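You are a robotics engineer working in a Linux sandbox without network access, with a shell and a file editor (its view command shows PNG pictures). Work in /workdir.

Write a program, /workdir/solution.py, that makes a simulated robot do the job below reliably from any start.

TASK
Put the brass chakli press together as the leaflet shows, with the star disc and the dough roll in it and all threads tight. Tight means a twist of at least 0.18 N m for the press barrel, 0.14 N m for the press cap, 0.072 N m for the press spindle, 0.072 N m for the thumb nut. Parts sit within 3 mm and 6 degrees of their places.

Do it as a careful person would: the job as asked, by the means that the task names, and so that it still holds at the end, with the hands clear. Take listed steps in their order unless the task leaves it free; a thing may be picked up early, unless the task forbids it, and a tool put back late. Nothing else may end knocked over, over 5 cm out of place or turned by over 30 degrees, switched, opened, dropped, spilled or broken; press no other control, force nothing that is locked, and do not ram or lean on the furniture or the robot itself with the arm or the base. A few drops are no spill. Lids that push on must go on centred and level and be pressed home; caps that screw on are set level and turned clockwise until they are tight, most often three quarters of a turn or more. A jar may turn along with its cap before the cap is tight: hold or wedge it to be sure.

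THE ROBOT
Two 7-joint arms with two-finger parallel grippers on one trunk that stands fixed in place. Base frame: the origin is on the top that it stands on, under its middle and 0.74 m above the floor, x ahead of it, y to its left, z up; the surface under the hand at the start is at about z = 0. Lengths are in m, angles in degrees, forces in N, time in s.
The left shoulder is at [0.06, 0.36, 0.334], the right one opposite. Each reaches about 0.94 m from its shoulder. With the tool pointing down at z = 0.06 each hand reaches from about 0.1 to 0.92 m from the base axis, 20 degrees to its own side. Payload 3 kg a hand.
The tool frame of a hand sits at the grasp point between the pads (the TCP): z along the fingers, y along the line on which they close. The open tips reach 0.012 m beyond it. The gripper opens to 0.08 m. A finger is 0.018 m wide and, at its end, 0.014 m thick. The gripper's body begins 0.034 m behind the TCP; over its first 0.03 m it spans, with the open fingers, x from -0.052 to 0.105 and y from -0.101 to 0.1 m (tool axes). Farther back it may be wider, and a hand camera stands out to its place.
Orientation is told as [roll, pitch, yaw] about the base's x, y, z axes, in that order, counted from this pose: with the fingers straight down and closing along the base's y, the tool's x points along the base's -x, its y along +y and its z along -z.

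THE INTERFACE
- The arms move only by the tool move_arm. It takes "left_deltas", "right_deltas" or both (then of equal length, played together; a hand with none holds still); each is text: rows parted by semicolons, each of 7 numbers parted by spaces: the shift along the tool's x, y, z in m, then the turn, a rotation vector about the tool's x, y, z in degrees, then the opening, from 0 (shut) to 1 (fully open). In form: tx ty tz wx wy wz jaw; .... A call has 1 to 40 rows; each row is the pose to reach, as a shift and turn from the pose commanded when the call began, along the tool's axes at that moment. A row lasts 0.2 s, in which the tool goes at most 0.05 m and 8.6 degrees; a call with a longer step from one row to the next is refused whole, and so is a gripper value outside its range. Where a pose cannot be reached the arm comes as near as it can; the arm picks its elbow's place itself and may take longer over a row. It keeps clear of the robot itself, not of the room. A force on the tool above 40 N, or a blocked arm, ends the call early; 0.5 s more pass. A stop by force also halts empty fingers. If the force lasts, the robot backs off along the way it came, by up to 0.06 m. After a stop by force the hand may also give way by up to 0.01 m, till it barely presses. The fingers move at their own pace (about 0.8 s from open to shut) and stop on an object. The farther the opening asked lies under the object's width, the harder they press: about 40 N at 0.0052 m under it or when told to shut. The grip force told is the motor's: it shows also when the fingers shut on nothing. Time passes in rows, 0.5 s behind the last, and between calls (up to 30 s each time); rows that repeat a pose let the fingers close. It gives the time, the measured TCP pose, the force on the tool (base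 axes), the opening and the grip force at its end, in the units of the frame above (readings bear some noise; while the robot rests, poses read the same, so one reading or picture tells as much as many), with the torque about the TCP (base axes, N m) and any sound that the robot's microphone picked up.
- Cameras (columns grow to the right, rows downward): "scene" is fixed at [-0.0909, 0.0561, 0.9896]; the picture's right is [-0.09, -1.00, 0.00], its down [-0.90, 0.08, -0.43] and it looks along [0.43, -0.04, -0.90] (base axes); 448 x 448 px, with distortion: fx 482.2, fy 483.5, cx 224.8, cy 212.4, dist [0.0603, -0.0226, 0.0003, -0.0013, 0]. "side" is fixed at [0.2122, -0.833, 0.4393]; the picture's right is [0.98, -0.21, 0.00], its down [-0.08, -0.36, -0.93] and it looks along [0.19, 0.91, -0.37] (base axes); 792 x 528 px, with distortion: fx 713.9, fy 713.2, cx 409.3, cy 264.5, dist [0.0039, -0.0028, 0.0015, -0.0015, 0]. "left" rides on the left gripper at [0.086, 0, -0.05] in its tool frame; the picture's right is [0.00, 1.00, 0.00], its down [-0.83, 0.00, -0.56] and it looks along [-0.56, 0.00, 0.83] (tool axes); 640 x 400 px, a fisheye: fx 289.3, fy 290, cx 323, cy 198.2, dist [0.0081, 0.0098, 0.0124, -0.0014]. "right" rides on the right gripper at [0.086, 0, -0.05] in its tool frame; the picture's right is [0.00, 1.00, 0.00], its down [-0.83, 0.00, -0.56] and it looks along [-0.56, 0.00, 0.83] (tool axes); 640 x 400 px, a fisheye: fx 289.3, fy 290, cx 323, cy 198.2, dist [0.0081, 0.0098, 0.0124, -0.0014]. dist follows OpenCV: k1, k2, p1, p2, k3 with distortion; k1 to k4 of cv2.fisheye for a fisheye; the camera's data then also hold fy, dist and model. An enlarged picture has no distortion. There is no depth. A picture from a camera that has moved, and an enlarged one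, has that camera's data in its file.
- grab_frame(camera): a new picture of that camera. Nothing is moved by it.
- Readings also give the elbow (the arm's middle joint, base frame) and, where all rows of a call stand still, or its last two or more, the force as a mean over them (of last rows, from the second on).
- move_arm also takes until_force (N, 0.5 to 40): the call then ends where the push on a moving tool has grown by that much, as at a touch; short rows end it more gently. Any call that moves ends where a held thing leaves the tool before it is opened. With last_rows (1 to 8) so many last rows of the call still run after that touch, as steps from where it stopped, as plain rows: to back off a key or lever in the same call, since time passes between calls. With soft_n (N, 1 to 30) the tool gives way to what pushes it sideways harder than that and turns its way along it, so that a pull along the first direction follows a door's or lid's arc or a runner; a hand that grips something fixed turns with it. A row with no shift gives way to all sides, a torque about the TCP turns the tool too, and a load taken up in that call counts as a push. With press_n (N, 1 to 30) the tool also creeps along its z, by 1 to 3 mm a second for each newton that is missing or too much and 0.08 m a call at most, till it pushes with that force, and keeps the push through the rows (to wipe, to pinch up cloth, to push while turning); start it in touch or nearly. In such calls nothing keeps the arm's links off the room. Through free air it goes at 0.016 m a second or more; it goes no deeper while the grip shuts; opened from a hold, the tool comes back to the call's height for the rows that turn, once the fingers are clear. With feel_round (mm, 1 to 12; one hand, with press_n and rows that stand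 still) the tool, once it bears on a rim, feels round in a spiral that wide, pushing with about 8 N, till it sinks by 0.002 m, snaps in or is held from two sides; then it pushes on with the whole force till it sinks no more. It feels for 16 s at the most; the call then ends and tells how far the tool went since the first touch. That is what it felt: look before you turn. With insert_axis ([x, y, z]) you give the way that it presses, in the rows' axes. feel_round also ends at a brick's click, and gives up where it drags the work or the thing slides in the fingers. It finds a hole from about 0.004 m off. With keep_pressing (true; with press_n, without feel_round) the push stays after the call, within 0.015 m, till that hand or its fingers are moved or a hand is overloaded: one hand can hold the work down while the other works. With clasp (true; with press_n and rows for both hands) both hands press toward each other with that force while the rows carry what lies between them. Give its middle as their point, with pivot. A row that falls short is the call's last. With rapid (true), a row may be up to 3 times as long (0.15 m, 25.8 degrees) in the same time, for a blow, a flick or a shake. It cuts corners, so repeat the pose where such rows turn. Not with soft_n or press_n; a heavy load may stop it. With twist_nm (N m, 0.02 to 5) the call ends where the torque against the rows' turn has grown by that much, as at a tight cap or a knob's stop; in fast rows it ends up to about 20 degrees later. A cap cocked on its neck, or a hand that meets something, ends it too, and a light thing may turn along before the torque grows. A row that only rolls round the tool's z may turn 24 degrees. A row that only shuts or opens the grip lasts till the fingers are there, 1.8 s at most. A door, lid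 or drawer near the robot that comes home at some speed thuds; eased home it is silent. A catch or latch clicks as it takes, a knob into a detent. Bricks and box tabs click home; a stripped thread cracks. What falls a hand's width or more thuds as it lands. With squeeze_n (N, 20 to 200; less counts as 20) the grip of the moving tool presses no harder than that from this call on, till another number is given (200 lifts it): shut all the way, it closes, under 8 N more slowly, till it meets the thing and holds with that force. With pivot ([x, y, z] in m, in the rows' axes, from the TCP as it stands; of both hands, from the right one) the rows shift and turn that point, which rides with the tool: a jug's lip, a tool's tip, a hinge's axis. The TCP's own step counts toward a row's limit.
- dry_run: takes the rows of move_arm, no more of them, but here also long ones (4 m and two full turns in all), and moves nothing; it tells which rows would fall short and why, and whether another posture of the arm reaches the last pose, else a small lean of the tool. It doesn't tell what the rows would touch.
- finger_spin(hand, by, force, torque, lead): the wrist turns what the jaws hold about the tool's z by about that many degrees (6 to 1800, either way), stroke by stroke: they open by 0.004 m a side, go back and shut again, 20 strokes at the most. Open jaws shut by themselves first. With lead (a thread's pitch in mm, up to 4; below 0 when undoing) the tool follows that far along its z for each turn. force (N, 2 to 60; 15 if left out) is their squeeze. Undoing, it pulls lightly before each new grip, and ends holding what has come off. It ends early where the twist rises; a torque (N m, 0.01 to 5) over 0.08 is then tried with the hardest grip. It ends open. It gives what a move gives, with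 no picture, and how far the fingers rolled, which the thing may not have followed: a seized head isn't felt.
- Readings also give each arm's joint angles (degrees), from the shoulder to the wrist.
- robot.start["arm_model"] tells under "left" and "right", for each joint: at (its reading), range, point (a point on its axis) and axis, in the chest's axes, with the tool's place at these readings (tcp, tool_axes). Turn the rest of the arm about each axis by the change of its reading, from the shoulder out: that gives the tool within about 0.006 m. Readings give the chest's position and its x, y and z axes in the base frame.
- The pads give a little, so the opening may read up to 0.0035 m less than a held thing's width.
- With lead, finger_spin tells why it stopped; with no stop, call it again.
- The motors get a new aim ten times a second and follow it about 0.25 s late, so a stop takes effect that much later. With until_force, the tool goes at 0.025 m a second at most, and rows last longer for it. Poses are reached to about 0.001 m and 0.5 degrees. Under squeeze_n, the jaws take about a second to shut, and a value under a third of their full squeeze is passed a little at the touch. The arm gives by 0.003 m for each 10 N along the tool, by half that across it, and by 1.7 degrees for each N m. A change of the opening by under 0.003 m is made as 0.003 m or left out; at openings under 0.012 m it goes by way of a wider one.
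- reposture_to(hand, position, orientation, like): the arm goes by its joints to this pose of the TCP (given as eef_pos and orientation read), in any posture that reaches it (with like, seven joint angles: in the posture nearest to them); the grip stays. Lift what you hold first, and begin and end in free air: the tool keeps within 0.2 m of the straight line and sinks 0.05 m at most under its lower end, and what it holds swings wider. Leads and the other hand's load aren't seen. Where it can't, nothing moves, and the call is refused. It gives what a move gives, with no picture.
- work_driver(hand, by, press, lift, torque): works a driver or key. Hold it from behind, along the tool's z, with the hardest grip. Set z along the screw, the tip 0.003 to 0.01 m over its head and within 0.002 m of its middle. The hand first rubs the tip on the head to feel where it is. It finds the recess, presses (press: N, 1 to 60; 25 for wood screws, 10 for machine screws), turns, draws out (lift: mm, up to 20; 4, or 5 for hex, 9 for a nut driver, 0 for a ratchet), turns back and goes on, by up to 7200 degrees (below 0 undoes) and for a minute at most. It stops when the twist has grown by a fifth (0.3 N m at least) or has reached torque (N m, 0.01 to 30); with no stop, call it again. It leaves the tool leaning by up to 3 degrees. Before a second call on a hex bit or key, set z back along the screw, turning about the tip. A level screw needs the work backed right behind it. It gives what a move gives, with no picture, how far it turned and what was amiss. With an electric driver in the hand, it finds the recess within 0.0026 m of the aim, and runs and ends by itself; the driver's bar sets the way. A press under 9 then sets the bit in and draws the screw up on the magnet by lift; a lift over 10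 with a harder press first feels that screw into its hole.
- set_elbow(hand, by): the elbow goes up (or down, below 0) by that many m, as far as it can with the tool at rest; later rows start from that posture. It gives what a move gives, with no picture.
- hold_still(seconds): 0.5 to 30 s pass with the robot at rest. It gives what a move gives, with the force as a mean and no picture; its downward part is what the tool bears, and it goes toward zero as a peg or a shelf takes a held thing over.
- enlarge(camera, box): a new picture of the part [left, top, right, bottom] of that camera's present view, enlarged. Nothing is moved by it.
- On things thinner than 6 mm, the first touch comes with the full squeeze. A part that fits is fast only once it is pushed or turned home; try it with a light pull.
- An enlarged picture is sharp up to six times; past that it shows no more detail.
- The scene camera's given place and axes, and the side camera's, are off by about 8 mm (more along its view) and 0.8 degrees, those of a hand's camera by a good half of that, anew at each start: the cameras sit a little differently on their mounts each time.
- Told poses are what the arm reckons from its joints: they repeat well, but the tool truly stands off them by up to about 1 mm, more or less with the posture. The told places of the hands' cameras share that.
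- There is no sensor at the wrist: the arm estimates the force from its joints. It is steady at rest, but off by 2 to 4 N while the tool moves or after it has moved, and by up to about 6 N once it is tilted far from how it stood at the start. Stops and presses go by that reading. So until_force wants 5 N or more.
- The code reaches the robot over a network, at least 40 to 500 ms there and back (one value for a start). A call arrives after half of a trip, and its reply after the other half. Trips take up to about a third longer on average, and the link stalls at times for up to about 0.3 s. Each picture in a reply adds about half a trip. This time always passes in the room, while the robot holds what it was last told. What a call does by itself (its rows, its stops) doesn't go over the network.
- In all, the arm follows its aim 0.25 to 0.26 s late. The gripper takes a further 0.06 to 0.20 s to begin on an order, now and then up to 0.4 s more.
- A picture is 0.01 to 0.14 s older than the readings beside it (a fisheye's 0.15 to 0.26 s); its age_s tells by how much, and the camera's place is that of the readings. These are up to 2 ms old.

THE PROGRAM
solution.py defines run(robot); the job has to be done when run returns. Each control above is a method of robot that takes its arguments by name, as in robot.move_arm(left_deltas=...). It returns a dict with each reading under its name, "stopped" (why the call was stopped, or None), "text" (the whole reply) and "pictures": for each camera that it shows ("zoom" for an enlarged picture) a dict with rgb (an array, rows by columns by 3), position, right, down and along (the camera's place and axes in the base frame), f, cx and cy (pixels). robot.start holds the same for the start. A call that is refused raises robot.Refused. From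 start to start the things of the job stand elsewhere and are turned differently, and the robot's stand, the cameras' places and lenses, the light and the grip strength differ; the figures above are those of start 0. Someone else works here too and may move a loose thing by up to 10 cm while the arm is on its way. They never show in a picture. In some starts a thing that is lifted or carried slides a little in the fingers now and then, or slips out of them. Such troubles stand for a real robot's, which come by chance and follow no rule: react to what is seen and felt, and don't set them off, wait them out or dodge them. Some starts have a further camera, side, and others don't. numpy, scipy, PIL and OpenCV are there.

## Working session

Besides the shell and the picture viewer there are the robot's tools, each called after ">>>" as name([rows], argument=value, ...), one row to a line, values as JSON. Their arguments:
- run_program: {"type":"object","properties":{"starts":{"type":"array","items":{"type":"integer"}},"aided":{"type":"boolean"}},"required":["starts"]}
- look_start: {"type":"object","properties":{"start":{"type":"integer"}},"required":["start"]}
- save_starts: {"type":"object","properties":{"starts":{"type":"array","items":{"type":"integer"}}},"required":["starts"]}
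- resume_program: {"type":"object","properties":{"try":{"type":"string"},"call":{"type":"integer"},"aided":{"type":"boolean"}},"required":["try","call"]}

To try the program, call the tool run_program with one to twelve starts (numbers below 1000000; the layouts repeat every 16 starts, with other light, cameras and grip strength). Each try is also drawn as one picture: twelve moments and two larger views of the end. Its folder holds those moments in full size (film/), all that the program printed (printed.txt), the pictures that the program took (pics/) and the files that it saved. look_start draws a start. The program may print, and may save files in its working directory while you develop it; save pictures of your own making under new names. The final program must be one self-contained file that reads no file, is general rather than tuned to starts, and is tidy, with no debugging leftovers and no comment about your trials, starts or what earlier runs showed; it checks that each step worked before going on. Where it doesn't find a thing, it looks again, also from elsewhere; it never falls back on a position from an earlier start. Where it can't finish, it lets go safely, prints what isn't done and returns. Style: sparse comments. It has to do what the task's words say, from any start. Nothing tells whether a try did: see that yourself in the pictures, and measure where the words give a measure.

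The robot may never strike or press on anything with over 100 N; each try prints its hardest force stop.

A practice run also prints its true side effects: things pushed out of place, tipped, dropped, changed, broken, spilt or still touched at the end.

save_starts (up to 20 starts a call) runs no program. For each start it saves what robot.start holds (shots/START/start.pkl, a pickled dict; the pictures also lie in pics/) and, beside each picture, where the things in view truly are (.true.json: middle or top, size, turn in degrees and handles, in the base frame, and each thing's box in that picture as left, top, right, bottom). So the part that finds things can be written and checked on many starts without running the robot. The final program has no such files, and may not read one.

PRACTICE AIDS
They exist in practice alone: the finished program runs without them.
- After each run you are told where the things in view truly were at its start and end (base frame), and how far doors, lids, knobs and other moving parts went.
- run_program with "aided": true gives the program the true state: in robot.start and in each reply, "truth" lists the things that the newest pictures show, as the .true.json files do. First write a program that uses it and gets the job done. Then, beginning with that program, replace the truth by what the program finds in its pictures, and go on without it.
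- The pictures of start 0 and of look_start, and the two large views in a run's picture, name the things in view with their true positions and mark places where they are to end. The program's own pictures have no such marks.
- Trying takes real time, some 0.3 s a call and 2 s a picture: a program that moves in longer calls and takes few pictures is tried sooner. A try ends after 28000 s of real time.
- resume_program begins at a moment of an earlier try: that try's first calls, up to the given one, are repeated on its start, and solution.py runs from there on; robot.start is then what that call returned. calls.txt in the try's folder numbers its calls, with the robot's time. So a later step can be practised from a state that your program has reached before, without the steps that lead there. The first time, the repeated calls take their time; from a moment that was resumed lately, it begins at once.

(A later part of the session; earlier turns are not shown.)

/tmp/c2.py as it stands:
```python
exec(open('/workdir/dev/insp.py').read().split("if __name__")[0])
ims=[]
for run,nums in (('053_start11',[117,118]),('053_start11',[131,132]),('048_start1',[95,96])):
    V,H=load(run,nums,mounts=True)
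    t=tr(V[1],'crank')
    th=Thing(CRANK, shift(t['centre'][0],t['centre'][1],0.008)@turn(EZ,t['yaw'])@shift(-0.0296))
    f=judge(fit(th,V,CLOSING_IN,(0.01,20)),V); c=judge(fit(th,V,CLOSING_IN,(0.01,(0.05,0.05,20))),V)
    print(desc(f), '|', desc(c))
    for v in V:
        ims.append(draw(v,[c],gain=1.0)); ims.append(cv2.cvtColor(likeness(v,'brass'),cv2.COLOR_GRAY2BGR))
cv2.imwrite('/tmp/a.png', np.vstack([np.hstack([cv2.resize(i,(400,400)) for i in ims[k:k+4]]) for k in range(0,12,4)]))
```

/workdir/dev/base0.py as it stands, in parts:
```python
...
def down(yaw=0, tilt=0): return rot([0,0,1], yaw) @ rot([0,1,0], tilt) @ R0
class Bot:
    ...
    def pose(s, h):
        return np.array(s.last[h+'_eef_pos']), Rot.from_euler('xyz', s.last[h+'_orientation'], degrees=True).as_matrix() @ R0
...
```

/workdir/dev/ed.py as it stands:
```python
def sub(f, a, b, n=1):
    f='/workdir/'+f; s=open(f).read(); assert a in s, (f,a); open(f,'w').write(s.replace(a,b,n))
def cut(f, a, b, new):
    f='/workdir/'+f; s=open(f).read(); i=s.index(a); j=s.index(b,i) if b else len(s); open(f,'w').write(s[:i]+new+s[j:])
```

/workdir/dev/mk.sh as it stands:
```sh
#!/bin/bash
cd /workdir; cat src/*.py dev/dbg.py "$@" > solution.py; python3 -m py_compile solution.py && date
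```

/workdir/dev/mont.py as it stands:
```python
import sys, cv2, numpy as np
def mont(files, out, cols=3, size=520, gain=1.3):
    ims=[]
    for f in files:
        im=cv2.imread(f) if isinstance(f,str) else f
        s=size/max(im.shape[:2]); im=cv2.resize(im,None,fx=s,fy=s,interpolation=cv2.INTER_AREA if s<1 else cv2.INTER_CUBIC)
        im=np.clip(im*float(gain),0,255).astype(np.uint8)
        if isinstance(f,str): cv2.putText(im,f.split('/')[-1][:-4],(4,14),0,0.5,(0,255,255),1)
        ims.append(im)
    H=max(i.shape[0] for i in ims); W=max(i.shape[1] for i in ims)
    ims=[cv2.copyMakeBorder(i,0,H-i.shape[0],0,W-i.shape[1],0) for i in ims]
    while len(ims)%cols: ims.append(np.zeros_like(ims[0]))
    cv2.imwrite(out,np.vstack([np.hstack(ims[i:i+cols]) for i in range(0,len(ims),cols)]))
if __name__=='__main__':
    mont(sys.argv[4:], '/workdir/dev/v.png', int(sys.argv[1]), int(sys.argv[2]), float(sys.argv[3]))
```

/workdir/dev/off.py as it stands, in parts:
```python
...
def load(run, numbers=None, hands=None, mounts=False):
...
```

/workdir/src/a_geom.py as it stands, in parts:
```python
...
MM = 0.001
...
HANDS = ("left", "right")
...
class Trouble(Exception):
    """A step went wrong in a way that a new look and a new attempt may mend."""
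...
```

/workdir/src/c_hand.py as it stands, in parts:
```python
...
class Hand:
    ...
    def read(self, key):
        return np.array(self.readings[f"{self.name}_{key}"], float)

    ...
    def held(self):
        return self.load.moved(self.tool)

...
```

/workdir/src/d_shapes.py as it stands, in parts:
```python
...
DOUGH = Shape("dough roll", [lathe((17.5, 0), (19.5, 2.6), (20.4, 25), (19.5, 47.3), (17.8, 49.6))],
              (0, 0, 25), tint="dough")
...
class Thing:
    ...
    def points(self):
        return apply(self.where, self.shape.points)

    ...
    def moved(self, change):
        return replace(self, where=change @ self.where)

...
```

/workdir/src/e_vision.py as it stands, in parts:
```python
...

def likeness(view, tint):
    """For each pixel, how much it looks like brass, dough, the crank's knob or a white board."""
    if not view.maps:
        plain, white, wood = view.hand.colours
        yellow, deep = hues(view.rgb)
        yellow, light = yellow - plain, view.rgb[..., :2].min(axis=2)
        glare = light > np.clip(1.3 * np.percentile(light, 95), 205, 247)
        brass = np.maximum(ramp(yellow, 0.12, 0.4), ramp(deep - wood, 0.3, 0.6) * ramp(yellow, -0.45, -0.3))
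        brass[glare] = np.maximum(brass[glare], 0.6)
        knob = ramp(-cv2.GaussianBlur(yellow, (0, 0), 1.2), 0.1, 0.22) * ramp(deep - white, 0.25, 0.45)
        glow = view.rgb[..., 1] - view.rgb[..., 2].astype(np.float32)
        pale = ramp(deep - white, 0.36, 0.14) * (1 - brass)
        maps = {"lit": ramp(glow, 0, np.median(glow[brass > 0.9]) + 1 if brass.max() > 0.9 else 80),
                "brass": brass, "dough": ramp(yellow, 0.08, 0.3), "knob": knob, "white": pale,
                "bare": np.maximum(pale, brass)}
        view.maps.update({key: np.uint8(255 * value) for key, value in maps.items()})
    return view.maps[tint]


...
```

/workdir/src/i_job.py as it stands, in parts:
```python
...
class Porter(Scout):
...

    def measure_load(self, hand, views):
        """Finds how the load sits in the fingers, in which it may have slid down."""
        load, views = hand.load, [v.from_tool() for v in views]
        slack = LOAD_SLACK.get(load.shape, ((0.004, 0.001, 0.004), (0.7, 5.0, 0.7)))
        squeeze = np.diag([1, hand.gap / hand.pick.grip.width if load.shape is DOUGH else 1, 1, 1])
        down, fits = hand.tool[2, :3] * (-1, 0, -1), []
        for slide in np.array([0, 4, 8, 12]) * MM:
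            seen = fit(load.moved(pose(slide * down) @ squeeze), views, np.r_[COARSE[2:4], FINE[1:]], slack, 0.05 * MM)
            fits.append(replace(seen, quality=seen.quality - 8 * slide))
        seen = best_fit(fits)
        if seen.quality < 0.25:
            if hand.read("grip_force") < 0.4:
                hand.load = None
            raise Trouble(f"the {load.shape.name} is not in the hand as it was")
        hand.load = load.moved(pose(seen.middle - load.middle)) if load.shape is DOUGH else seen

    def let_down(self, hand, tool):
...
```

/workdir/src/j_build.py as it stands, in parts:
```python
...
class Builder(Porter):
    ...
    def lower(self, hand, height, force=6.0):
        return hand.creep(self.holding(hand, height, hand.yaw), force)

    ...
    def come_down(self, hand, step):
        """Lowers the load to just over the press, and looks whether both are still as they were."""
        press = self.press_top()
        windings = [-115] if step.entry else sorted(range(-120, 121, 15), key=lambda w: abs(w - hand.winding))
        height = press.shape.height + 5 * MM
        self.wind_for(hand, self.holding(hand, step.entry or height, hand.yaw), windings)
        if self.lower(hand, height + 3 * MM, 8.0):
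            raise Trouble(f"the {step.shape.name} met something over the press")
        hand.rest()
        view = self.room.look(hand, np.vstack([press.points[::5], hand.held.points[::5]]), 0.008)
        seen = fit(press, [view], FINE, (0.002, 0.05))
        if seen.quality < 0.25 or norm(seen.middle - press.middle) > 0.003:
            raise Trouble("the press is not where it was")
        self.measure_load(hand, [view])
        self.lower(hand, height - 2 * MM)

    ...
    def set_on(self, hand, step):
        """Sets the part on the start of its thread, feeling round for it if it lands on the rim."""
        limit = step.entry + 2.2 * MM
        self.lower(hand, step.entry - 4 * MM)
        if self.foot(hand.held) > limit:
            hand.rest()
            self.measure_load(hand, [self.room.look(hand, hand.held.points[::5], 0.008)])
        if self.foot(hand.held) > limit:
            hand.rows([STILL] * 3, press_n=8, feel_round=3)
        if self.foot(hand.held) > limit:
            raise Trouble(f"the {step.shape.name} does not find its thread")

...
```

View /tmp/a.png

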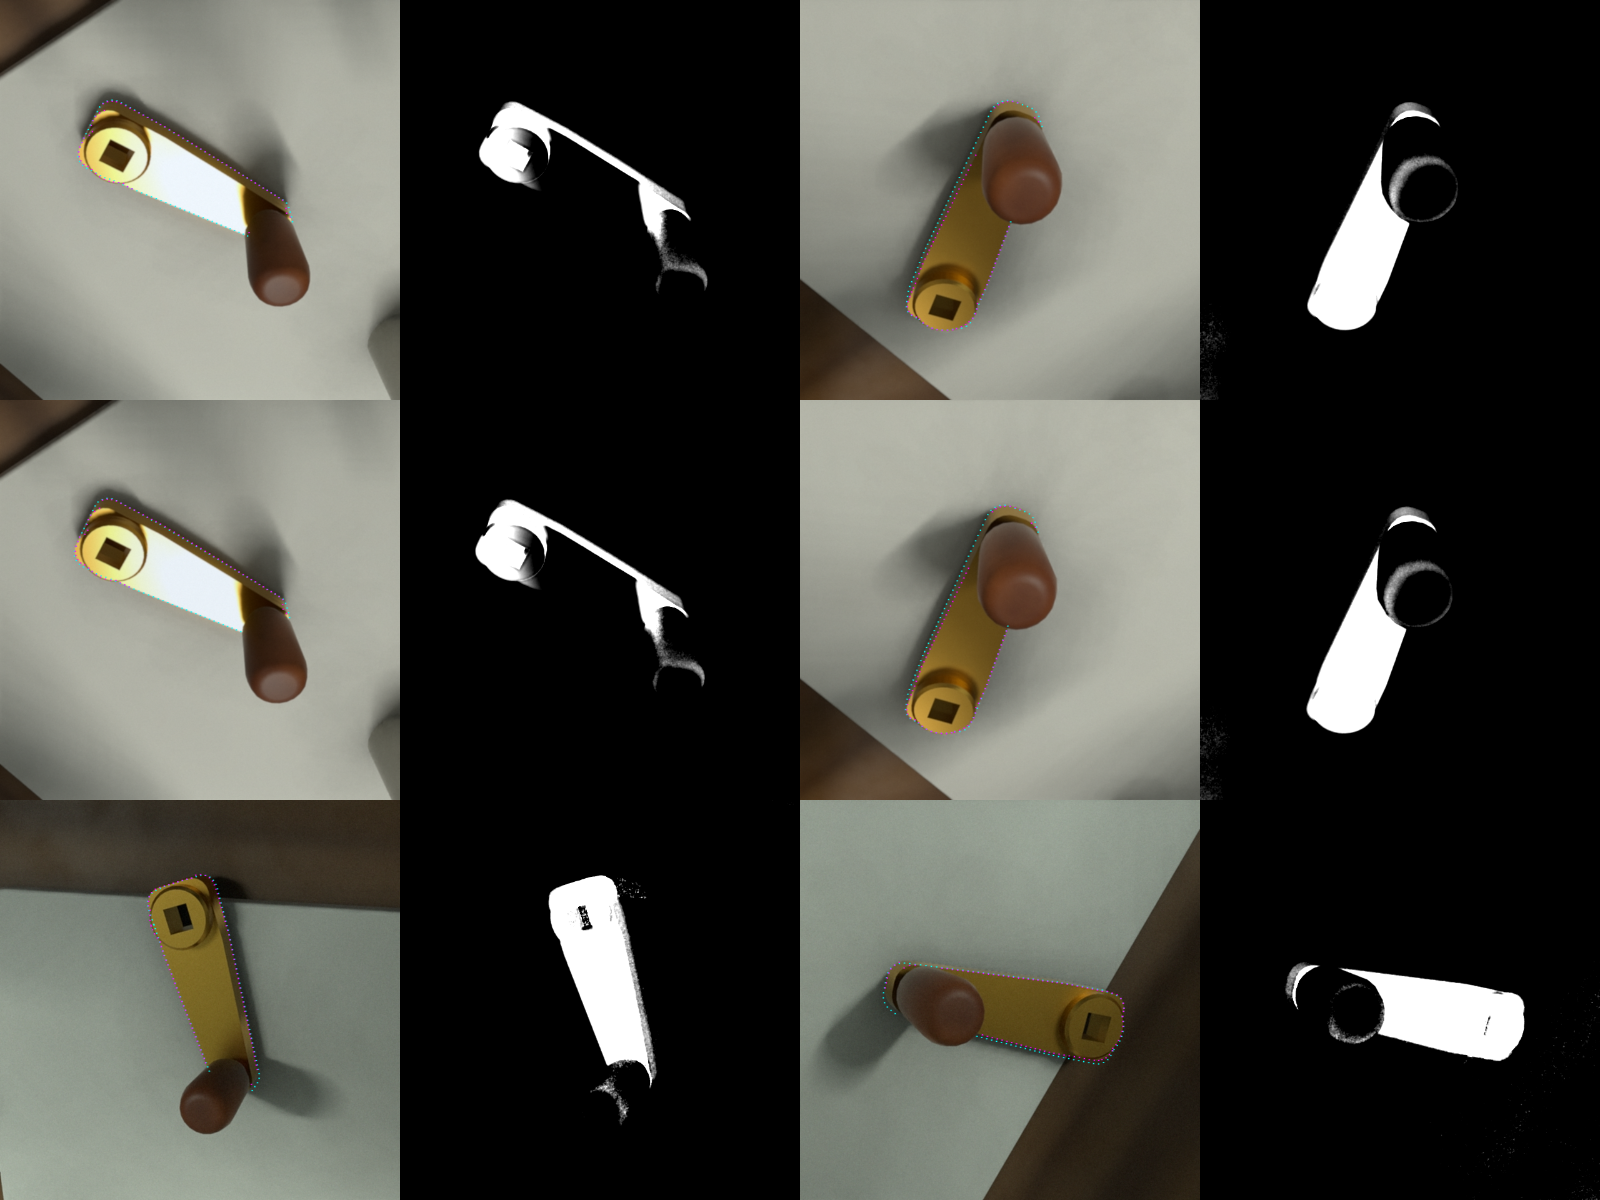

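```bash
cd /workdir && cat > /tmp/g1.py <<'EOF'
exec(open('/workdir/dev/off.py').read())
import os
runs=sorted(set(f.split('/')[-2] for f in glob.glob('/workdir/runs/*/v010.pkl')))
done=set()
for run in runs[::-1]:
    st=run.split('_')[1]
    if st in done: continue
    done.add(st)
    V,H=load(run)
    for h in HANDS:
        W=[v for v in V if v.hand.name==h]
        if not W: continue
        L=[v.rgb[...,:2].min(axis=2) for v in W]
        mx=np.array([np.percentile(l,99.9) for l in L]); p95=np.array([np.percentile(l,95) for l in L]); p80=np.array([np.percentile(l,80) for l in L])
        print(run,h,len(W),'ceil',np.sort(mx)[-3:],'p95 top',np.sort(p95)[-4:],'p80 top',np.sort(p80)[-4:], 'survey p97', [int(np.percentile(l,97)) for l in L[:6:2]])
EOF
python3 /tmp/g1.py
```

```text
054_start5 left 33 ceil [250. 252. 255.] p95 top [137. 152. 164. 180.] p80 top [104. 104. 105. 117.] survey p97 [141, 130, 117]
054_start5 right 61 ceil [255. 255. 255.] p95 top [160. 161. 161. 172.] p80 top [137. 137. 142. 146.] survey p97 [142, 160, 161]
054_start4 left 69 ceil [255. 255. 255.] p95 top [157. 166. 179. 209.] p80 top [145. 145. 145. 148.] survey p97 [162, 143, 130]
054_start4 right 21 ceil [241. 246. 254.] p95 top [181. 184. 193. 193.] p80 top [162. 165. 171. 174.] survey p97 [180, 184, 184]
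053_start9 left 108 ceil [255. 255. 255.] p95 top [210. 243. 253. 254.] p80 top [166. 169. 169. 172.] survey p97 [141, 125, 132]
053_start9 right 85 ceil [251. 254. 255.] p95 top [158. 160. 160. 182.] p80 top [129. 131. 133. 137.] survey p97 [136, 162, 145]
053_start11 left 100 ceil [255. 255. 255.] p95 top [230. 233. 234. 237.] p80 top [186. 190. 191. 194.] survey p97 [156, 149, 138]
053_start11 right 64 ceil [255. 255. 255.] p95 top [192. 193. 196. 199.] p80 top [163. 167. 175. 178.] survey p97 [168, 170, 187]
048_start3 left 58 ceil [248. 248. 253.] p95 top [190. 215. 220. 230.] p80 top [165. 168. 171. 176.] survey p97 [147, 148, 125]
048_start3 right 44 ceil [194.    224.    237.401] p95 top [156. 164. 165. 169.] p80 top [133. 138. 147. 150.] survey p97 [141, 167, 150]
048_start1 left 23 ceil [253. 254. 255.] p95 top [167. 169. 175. 176.] p80 top [126. 137. 139. 161.] survey p97 [162, 158, 163]
048_start1 right 91 ceil [255. 255. 255.] p95 top [173. 174. 183. 183.] p80 top [148. 159. 161. 164.] survey p97 [140, 153, 185]
032_start2 left 34 ceil [255. 255. 255.] p95 top [182. 184. 203. 212.] p80 top [141. 145. 147. 150.] survey p97 [174, 148, 132]
032_start2 right 74 ceil [252. 253. 255.] p95 top [171. 173. 179. 179.] p80 top [147. 147. 148. 149.] survey p97 [175, 184, 167]
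031_start8 left 12 ceil [198. 225. 243.] p95 top [113. 113. 192. 226.] p80 top [ 90.  93.  94. 104.] survey p97 [122, 110, 117]
031_start8 right 12 ceil [185. 194. 254.] p95 top [163. 168. 169. 176.] p80 top [108. 123. 128. 129.] survey p97 [168, 173, 180]
031_start7 left 12 ceil [248. 250. 253.] p95 top [145. 148. 189. 211.] p80 top [109. 110. 111. 122.] survey p97 [159, 152, 142]
031_start7 right 12 ceil [252. 255. 255.] p95 top [171. 172. 184. 200.] p80 top [122. 140. 145. 175.] survey p97 [175, 175, 203]
031_start6 left 12 ceil [255. 255. 255.] p95 top [154. 163. 171. 182.] p80 top [115. 119. 119. 123.] survey p97 [166, 173, 161]
031_start6 right 12 ceil [202. 224. 231.] p95 top [140. 147. 148. 155.] p80 top [104. 109. 110. 136.] survey p97 [139, 139, 157]
031_start15 left 12 ceil [229. 244. 246.] p95 top [153. 172. 195. 223.] p80 top [112. 113. 116. 120.] survey p97 [160, 145, 138]
031_start15 right 12 ceil [255. 255. 255.] p95 top [226. 228. 240. 249.] p80 top [149. 150. 151. 155.] survey p97 [248, 236, 253]
031_start14 left 12 ceil [200. 252. 255.] p95 top [139. 148. 238. 241.] p80 top [ 91.  93.  98. 105.] survey p97 [139, 137, 152]
031_start14 right 12 ceil [255. 255. 255.] p95 top [195. 208. 208. 209.] p80 top [158. 164. 174. 175.] survey p97 [210, 211, 216]
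031_start13 left 12 ceil [253. 255. 255.] p95 top [142. 159. 187. 197.] p80 top [107. 108. 112. 118.] survey p97 [150, 145, 137]
031_start13 right 12 ceil [209. 255. 255.] p95 top [152. 163. 169. 169.] p80 top [105. 114. 119. 124.] survey p97 [157, 166, 173]
031_start12 left 12 ceil [246. 254. 255.] p95 top [140. 150. 184. 222.] p80 top [ 98. 106. 109. 114.] survey p97 [160, 143, 137]
031_start12 right 12 ceil [183. 247. 255.] p95 top [154. 155. 158. 173.] p80 top [105. 106. 112. 117.] survey p97 [161, 165, 179]
031_start10 left 12 ceil [213. 220. 240.] p95 top [135. 143. 209. 225.] p80 top [ 97.  99. 101. 112.] survey p97 [142, 141, 131]
031_start10 right 12 ceil [234. 255. 255.] p95 top [181. 194. 194. 203.] p80 top [120. 127. 133. 149.] survey p97 [199, 207, 198]
029_start0 left 51 ceil [253. 255. 255.] p95 top [150. 153. 156. 177.] p80 top [118. 127. 140. 141.] survey p97 [124, 133, 114]
029_start0 right 72 ceil [255. 255. 255.] p95 top [177. 178. 178. 183.] p80 top [156. 163. 164. 164.] survey p97 [163, 185, 166]
```

```bash
cd /workdir && cat > /tmp/e3.py <<'EOF'
exec(open('/workdir/dev/ed.py').read())
sub('src/e_vision.py', '''def likeness(view, tint):''', '''def glare_on(brass, light):
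    """Highlights: what is far brighter than the rest of a picture, and wide bright patches edged with brass."""
    glare = light > np.clip(1.3 * np.percentile(light, 95), 205, 247)
    count, labels, stats, _ = cv2.connectedComponentsWithStats(np.uint8(light > 212))
    for k in range(1, count):
        if stats[k, cv2.CC_STAT_AREA] > 0.015 * light.size:
            patch = labels == k
            rim = cv2.dilate(np.uint8(patch), np.ones((15, 15))) > patch
            if rim.any() and brass[rim].mean() > 0.3:
                glare |= patch
    return glare


def likeness(view, tint):''')
sub('src/e_vision.py', '''        yellow, light = yellow - plain, view.rgb[..., :2].min(axis=2)
        glare = light > np.clip(1.3 * np.percentile(light, 95), 205, 247)
''', '''        yellow = yellow - plain
''')
sub('src/e_vision.py', '''        brass[glare] = np.maximum(brass[glare], 0.6)
''', '''        brass = np.maximum(brass, 0.6 * glare_on(brass, view.rgb[..., :2].min(axis=2)))
''')
EOF
python3 /tmp/e3.py; python3 /tmp/c2.py
cat > /tmp/g2.py <<'EOF'
exec(open('/workdir/dev/off.py').read())
runs=sorted(set(f.split('/')[-2] for f in glob.glob('/workdir/runs/0[3-5]*/v010.pkl')))
ims=[]
for run in runs:
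    for f in sorted(glob.glob(f'/workdir/runs/{run}/v*.pkl')):
        n=int(f[-7:-4]); V,H=load(run,[n],mounts=True); v=V[0]
        light=v.rgb[...,:2].min(axis=2)
        if (light>212).mean()<0.015 or v.hand.colours is None: continue
        old=light > np.clip(1.3 * np.percentile(light, 95), 205, 247)
        b=likeness(v,'brass')
        new=(b==153)&~old
        if new.mean()>0.005:
            im=v.rgb[...,::-1].copy(); im[new]=(255,0,255); ims.append(cv2.resize(im,(200,200))); print(run,n,end='; ')
print(len(ims))
ims=ims[::max(1,len(ims)//48)][:48]
while len(ims)%8: ims.append(ims[0]*0)
cv2.imwrite('/tmp/b.png',np.vstack([np.hstack(ims[k:k+8]) for k in range(0,len(ims),8)]))
EOF
python3 /tmp/g2.py
```

```text
crank      mid [ 269.9 -179.9   16. ] lean 3.3 axis [0.042 0.039 0.998] head -60.1 q 0.47 | crank      mid [ 269.8 -180.    15.9] lean 0.0 axis [-0.  0.  1.] head -60.4 q 0.53
crank      mid [ 269.5 -178.7   16. ] lean 0.5 axis [0.001 0.009 1.   ] head -59.8 q 0.54 | crank      mid [ 269.5 -178.7   15.8] lean 0.0 axis [-0.  0.  1.] head -60.0 q 0.53
crank      mid [ 224.9 -101.6   15.2] lean 4.4 axis [ 0.023 -0.073  0.997] head 18.1 q 0.86 | crank      mid [ 224.8 -100.9   15.9] lean 0.0 axis [-0. -0.  1.] head 18.0 q 0.72
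031_start10 8; 031_start10 11; 031_start11 8; 031_start11 11; 031_start13 8; 031_start15 8; 031_start7 8; 031_start7 11; 031_start8 8; 031_start9 8; 032_start11 8; 032_start11 11; 032_start11 82; 032_start11 88; 032_start11 96; 032_start11 102; 032_start9 8; 036_start3 8; 036_start3 11; 036_start3 69; 036_start4 70; 036_start9 8; 048_start3 8; 048_start3 11; 048_start3 69; 048_start3 101; 048_start9 8; 053_start11 8; 053_start11 11; 053_start11 97; 053_start11 99; 053_start11 103; 053_start11 111; 053_start11 117; 053_start11 131; 053_start11 141; 053_start11 160; 053_start11 163; 053_start4 70; 053_start4 78; 053_start5 78; 053_start9 8; 053_start9 89; 43
```

View /tmp/b.png

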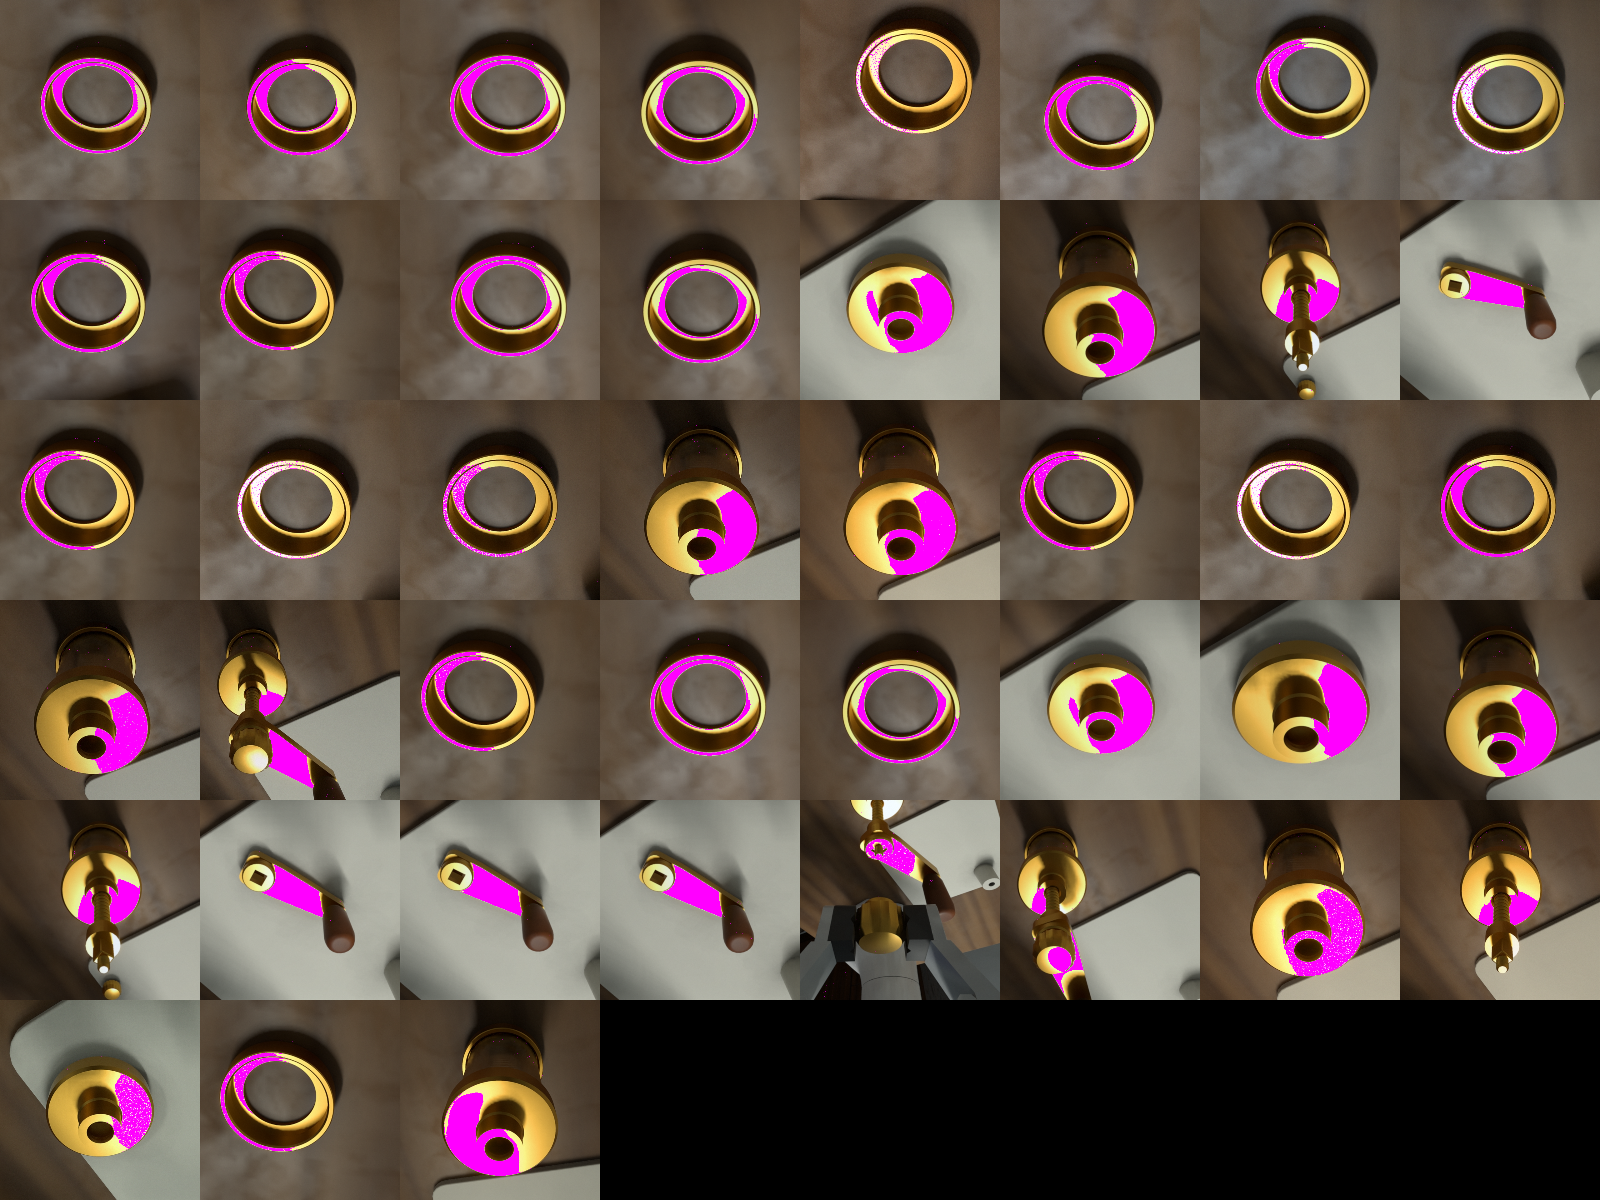

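```bash
cd /workdir && cat > /tmp/e4.py <<'EOF'
exec(open('/workdir/dev/ed.py').read())
sub('src/e_vision.py', '''    glare = light > np.clip(1.3 * np.percentile(light, 95), 205, 247)
''', '''    glare = np.float32(0.6) * (light > np.clip(1.3 * np.percentile(light, 95), 205, 247))
''')
sub('src/e_vision.py', '''                glare |= patch
''', '''                glare[patch] = 0.85
''')
sub('src/e_vision.py', '0.6 * glare_on(', 'glare_on(')
sub('src/i_job.py', '''    def measure_load(self, hand, views):
        """Finds how the load sits in the fingers, in which it may have slid down."""''',
'''    def measure_load(self, hand, views, least=0.25):
        """Finds how the load sits in the fingers, in which it may have slid down."""''')
sub('src/i_job.py', '''        if seen.quality < 0.25:
            if hand.read("grip_force") < 0.4:
                hand.load = None
            raise Trouble(f"the {load.shape.name} is not in the hand as it was")
        hand.load = load.moved(pose(seen.middle - load.middle)) if load.shape is DOUGH else seen
''', '''        if seen.quality >= 0.25:
            hand.load = load.moved(pose(seen.middle - load.middle)) if load.shape is DOUGH else seen
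        elif hand.read("grip_force") < 0.4:
            hand.load = None
        if seen.quality < least or hand.load is None:
            raise Trouble(f"the {load.shape.name} is not in the hand as it was")
''')
sub('src/j_build.py', '''        self.measure_load(hand, [view])
        self.lower(hand, height - 2 * MM)''', '''        self.measure_load(hand, [view], 0.12)
        self.lower(hand, height - 2 * MM)''')
sub('src/j_build.py', '''hand.held.points[::5], 0.008)])
        if self.foot''', '''hand.held.points[::5], 0.008)], 0.12)
        if self.foot''')
EOF
python3 /tmp/e4.py; python3 /tmp/c2.py; dev/mk.sh dev/full.py; nproc; df -h /workdir | tail -1; du -sh runs
```

```text
crank      mid [ 269.9 -179.9   15.9] lean 3.5 axis [0.043 0.043 0.998] head -60.0 q 0.45 | crank      mid [ 269.8 -180.    15.9] lean 0.0 axis [-0.  0.  1.] head -60.4 q 0.51
crank      mid [ 269.6 -178.5   16. ] lean 2.5 axis [0.03  0.033 0.999] head -59.7 q 0.48 | crank      mid [ 269.5 -178.7   15.8] lean 0.0 axis [-0.  0.  1.] head -60.0 q 0.52
crank      mid [ 224.9 -101.6   15.2] lean 4.4 axis [ 0.023 -0.073  0.997] head 18.1 q 0.86 | crank      mid [ 224.8 -100.9   15.9] lean 0.0 axis [-0. -0.  1.] head 18.0 q 0.72
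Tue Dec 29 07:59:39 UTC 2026
2
/dev/vda        252G  3.6G   78G   5% /
2.1G	runs
```

>>> run_program(starts=[2,7,8,10], aided=true)

```text
start 2: the program ran to its end; ended at 1422 s after 810 calls; force stops 0; side effects: none; picture: runs/055_start2/film.png
truly, at the start (base frame, m): press ring middle [0.285, 0.03, 0.007], turned -90.0 degrees; star disc middle [0.366, 0.252, 0.023], turned -90.0 degrees; dough roll middle [0.301, 0.283, 0.033], turned -23.0 degrees; press piston middle [0.305, 0.367, 0.025], turned -179.0 degrees; press crank middle [0.176, -0.249, 0.026], turned -56.0 degrees; press barrel middle [0.45, -0.104, 0.025], turned 1.0 degrees; press cap middle [0.276, -0.076, 0.022], turned 167.0 degrees; press spindle middle [0.36, -0.25, 0.059], turned 90.0 degrees; thumb nut middle [0.403, -0.23, 0.017], turned 77.0 degrees; chakli press leaflet middle [0.574, -0.004, 0.133], turned -90.0 degrees; white crank board middle [0.305, -0.185, 0.022], turned -90.0 degrees; sieve disc middle [0.365, 0.182, 0.023], turned -90.0 degrees; ribbon disc middle [0.366, 0.322, 0.023], turned -90.0 degrees; white disc board middle [0.306, 0.253, 0.011], turned -90.0 degrees
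truly, at the end (base frame, m): press ring middle [0.293, 0.031, 0.007], turned -89.0 degrees; star disc middle [0.294, 0.032, 0.004], turned 148.0 degrees; dough roll middle [0.294, 0.031, 0.03], turned -100.0 degrees; press piston middle [0.293, 0.032, 0.071], turned 92.0 degrees; press crank middle [0.298, 0.003, 0.191], turned -80.0 degrees; press barrel middle [0.293, 0.031, 0.05], turned -91.0 degrees; press cap middle [0.293, 0.031, 0.099], turned -18.0 degrees; press spindle middle [0.293, 0.031, 0.139], turned -78.0 degrees; thumb nut middle [0.293, 0.031, 0.191], turned -177.0 degrees
Setback: the hand met something on its way to the barrel.
The press is together and its threads are tight.

start 7: the program ran to its end; ended at 1166 s after 583 calls; force stops 0; side effects: none; picture: runs/055_start7/film.png
truly, at the start (base frame, m): press ring middle [0.285, 0.03, 0.007], turned -90.0 degrees; star disc middle [0.365, 0.245, 0.023], turned -90.0 degrees; dough roll middle [0.148, 0.254, 0.02], turned 109.0 degrees; press piston middle [0.268, 0.253, 0.025], turned 32.0 degrees; press crank middle [0.27, -0.251, 0.03], turned 30.0 degrees; press barrel middle [0.411, -0.296, 0.033], turned -97.0 degrees; press cap middle [0.226, -0.112, 0.022], turned 58.0 degrees; press spindle middle [0.36, -0.25, 0.059], turned 90.0 degrees; thumb nut middle [0.203, -0.27, 0.017], turned -170.0 degrees; chakli press leaflet middle [0.551, -0.017, 0.133], turned -87.0 degrees; sieve disc middle [0.365, 0.175, 0.023], turned -90.0 degrees; white crank board middle [0.305, -0.185, 0.022], turned -90.0 degrees; ribbon disc middle [0.365, 0.315, 0.023], turned -90.0 degrees; white disc board middle [0.305, 0.245, 0.011], turned -90.0 degrees
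truly, at the end (base frame, m): press ring middle [0.258, 0.007, 0.007], turned -38.0 degrees; star disc middle [0.257, 0.006, 0.004], turned -151.0 degrees; dough roll middle [0.148, 0.254, 0.02], turned 109.0 degrees; press piston middle [0.268, 0.253, 0.025], turned 32.0 degrees; press crank middle [0.27, -0.251, 0.03], turned 30.0 degrees; press barrel middle [0.258, 0.007, 0.054], turned -5.0 degrees; press cap middle [0.226, -0.112, 0.022], turned 58.0 degrees; press spindle middle [0.36, -0.25, 0.059], turned 90.0 degrees; thumb nut middle [0.203, -0.27, 0.017], turned -170.0 degrees
Setback: the right hand missed its grip.
Setback: the barrel has not been found.
Setback: the barrel has not been found.
Setback: the barrel has not been found.
Setback: the barrel has not been found.
Setback: the barrel has not been found.
Setback: the barrel has not been found.
Setback: the barrel has not been found.
Setback: the barrel has not been found.
Setback: the barrel has not been found.
Setback: the barrel has not been found.
Setback: the barrel has not been found.
Stopped, as the barrel could not be fitted. Not done: barrel, dough roll, piston, cap, spindle, crank, thumb nut.

start 8: the program ran to its end; ended at 1397 s after 857 calls; force stops 0; side effects: none; picture: runs/055_start8/film.png
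truly, at the start (base frame, m): press ring middle [0.235, -0.02, 0.007], turned -90.0 degrees; star disc middle [0.315, 0.195, 0.023], turned -90.0 degrees; dough roll middle [0.205, 0.14, 0.033], turned -90.0 degrees; press piston middle [0.244, 0.294, 0.025], turned 51.0 degrees; press crank middle [0.402, -0.187, 0.01], turned -82.0 degrees; press barrel middle [0.233, -0.128, 0.033], turned 107.0 degrees; press cap middle [0.141, -0.216, 0.021], turned -121.0 degrees; press spindle middle [0.31, -0.3, 0.059], turned 90.0 degrees; thumb nut middle [0.332, -0.344, 0.017], turned -171.0 degrees; chakli press leaflet middle [0.518, 0.032, 0.133], turned -91.0 degrees; sieve disc middle [0.315, 0.125, 0.023], turned -90.0 degrees; spice tin leaflet middle [0.529, -0.94, 0.343], turned -90.0 degrees; ribbon disc middle [0.315, 0.265, 0.023], turned -90.0 degrees; white disc board middle [0.255, 0.195, 0.011], turned -90.0 degrees
truly, at the end (base frame, m): press ring middle [0.232, -0.026, 0.007], turned 170.0 degrees; star disc middle [0.231, -0.027, 0.004], turned 29.0 degrees; dough roll middle [0.231, -0.026, 0.03], turned 107.0 degrees; press piston middle [0.232, -0.026, 0.071], turned -140.0 degrees; press crank middle [0.229, -0.055, 0.191], turned -95.0 degrees; press barrel middle [0.232, -0.026, 0.05], turned 70.0 degrees; press cap middle [0.232, -0.026, 0.099], turned -22.0 degrees; press spindle middle [0.232, -0.026, 0.139], turned 177.0 degrees; thumb nut middle [0.232, -0.026, 0.191], turned -118.0 degrees
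Setback: the dough roll slipped in the hand.
Setback: the crank is not where it was.
The press is together and its threads are tight.

start 10: the program ran to its end; ended at 1141 s after 773 calls; force stops 4, the hardest at 44 N; side effects: none; picture: runs/055_start10/film.png
truly, at the start (base frame, m): press ring middle [0.285, -0.02, 0.007], turned -90.0 degrees; star disc middle [0.365, 0.195, 0.023], turned -90.0 degrees; dough roll middle [0.128, 0.213, 0.02], turned -105.0 degrees; press piston middle [0.282, 0.327, 0.021], turned 81.0 degrees; press crank middle [0.215, -0.272, 0.03], turned -19.0 degrees; press barrel middle [0.401, -0.203, 0.033], turned 16.0 degrees; press cap middle [0.198, -0.155, 0.022], turned 20.0 degrees; press spindle middle [0.36, -0.3, 0.059], turned 90.0 degrees; thumb nut middle [0.331, -0.153, 0.017], turned 64.0 degrees; chakli press leaflet middle [0.581, -0.002, 0.133], turned -90.0 degrees; white crank board middle [0.305, -0.235, 0.022], turned -90.0 degrees; sieve disc middle [0.365, 0.125, 0.023], turned -90.0 degrees; ribbon disc middle [0.365, 0.265, 0.023], turned -90.0 degrees; white disc board middle [0.305, 0.195, 0.011], turned -90.0 degrees
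truly, at the end (base frame, m): press ring middle [0.278, -0.051, 0.029], turned -101.0 degrees; star disc middle [0.274, -0.052, 0.028], turned 79.0 degrees; dough roll middle [0.3, -0.055, 0.026], turned 79.0 degrees; press piston middle [0.347, -0.063, 0.02], turned -118.0 degrees; press crank middle [0.215, -0.272, 0.03], turned -19.0 degrees; press barrel middle [0.32, -0.06, 0.029], turned -101.0 degrees; press cap middle [0.367, -0.069, 0.029], turned 79.0 degrees; press spindle middle [0.36, -0.3, 0.059], turned 90.0 degrees; thumb nut middle [0.331, -0.153, 0.017], turned 64.0 degrees
Setback: the barrel slipped out of the hand.
Setback: the cap slipped out of the hand.
  return _methods._mean(a, axis=axis, dtype=dtype,
  ret = ret.dtype.type(ret / rcount)
Setback: the left hand missed its grip.
Setback: the press is not where it was.
Setback: the press is not where it was.
Setback: the press is not where it was.
Setback: the press is not where it was.
Setback: the press is not where it was.
Setback: the press is not where it was.
Setback: the press is not where it was.
Setback: the press is not where it was.
Setback: the press is not where it was.
Setback: the press is not where it was.
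Stopped, as the cap could not be fitted. Not done: cap, spindle, crank, thumb nut.
```

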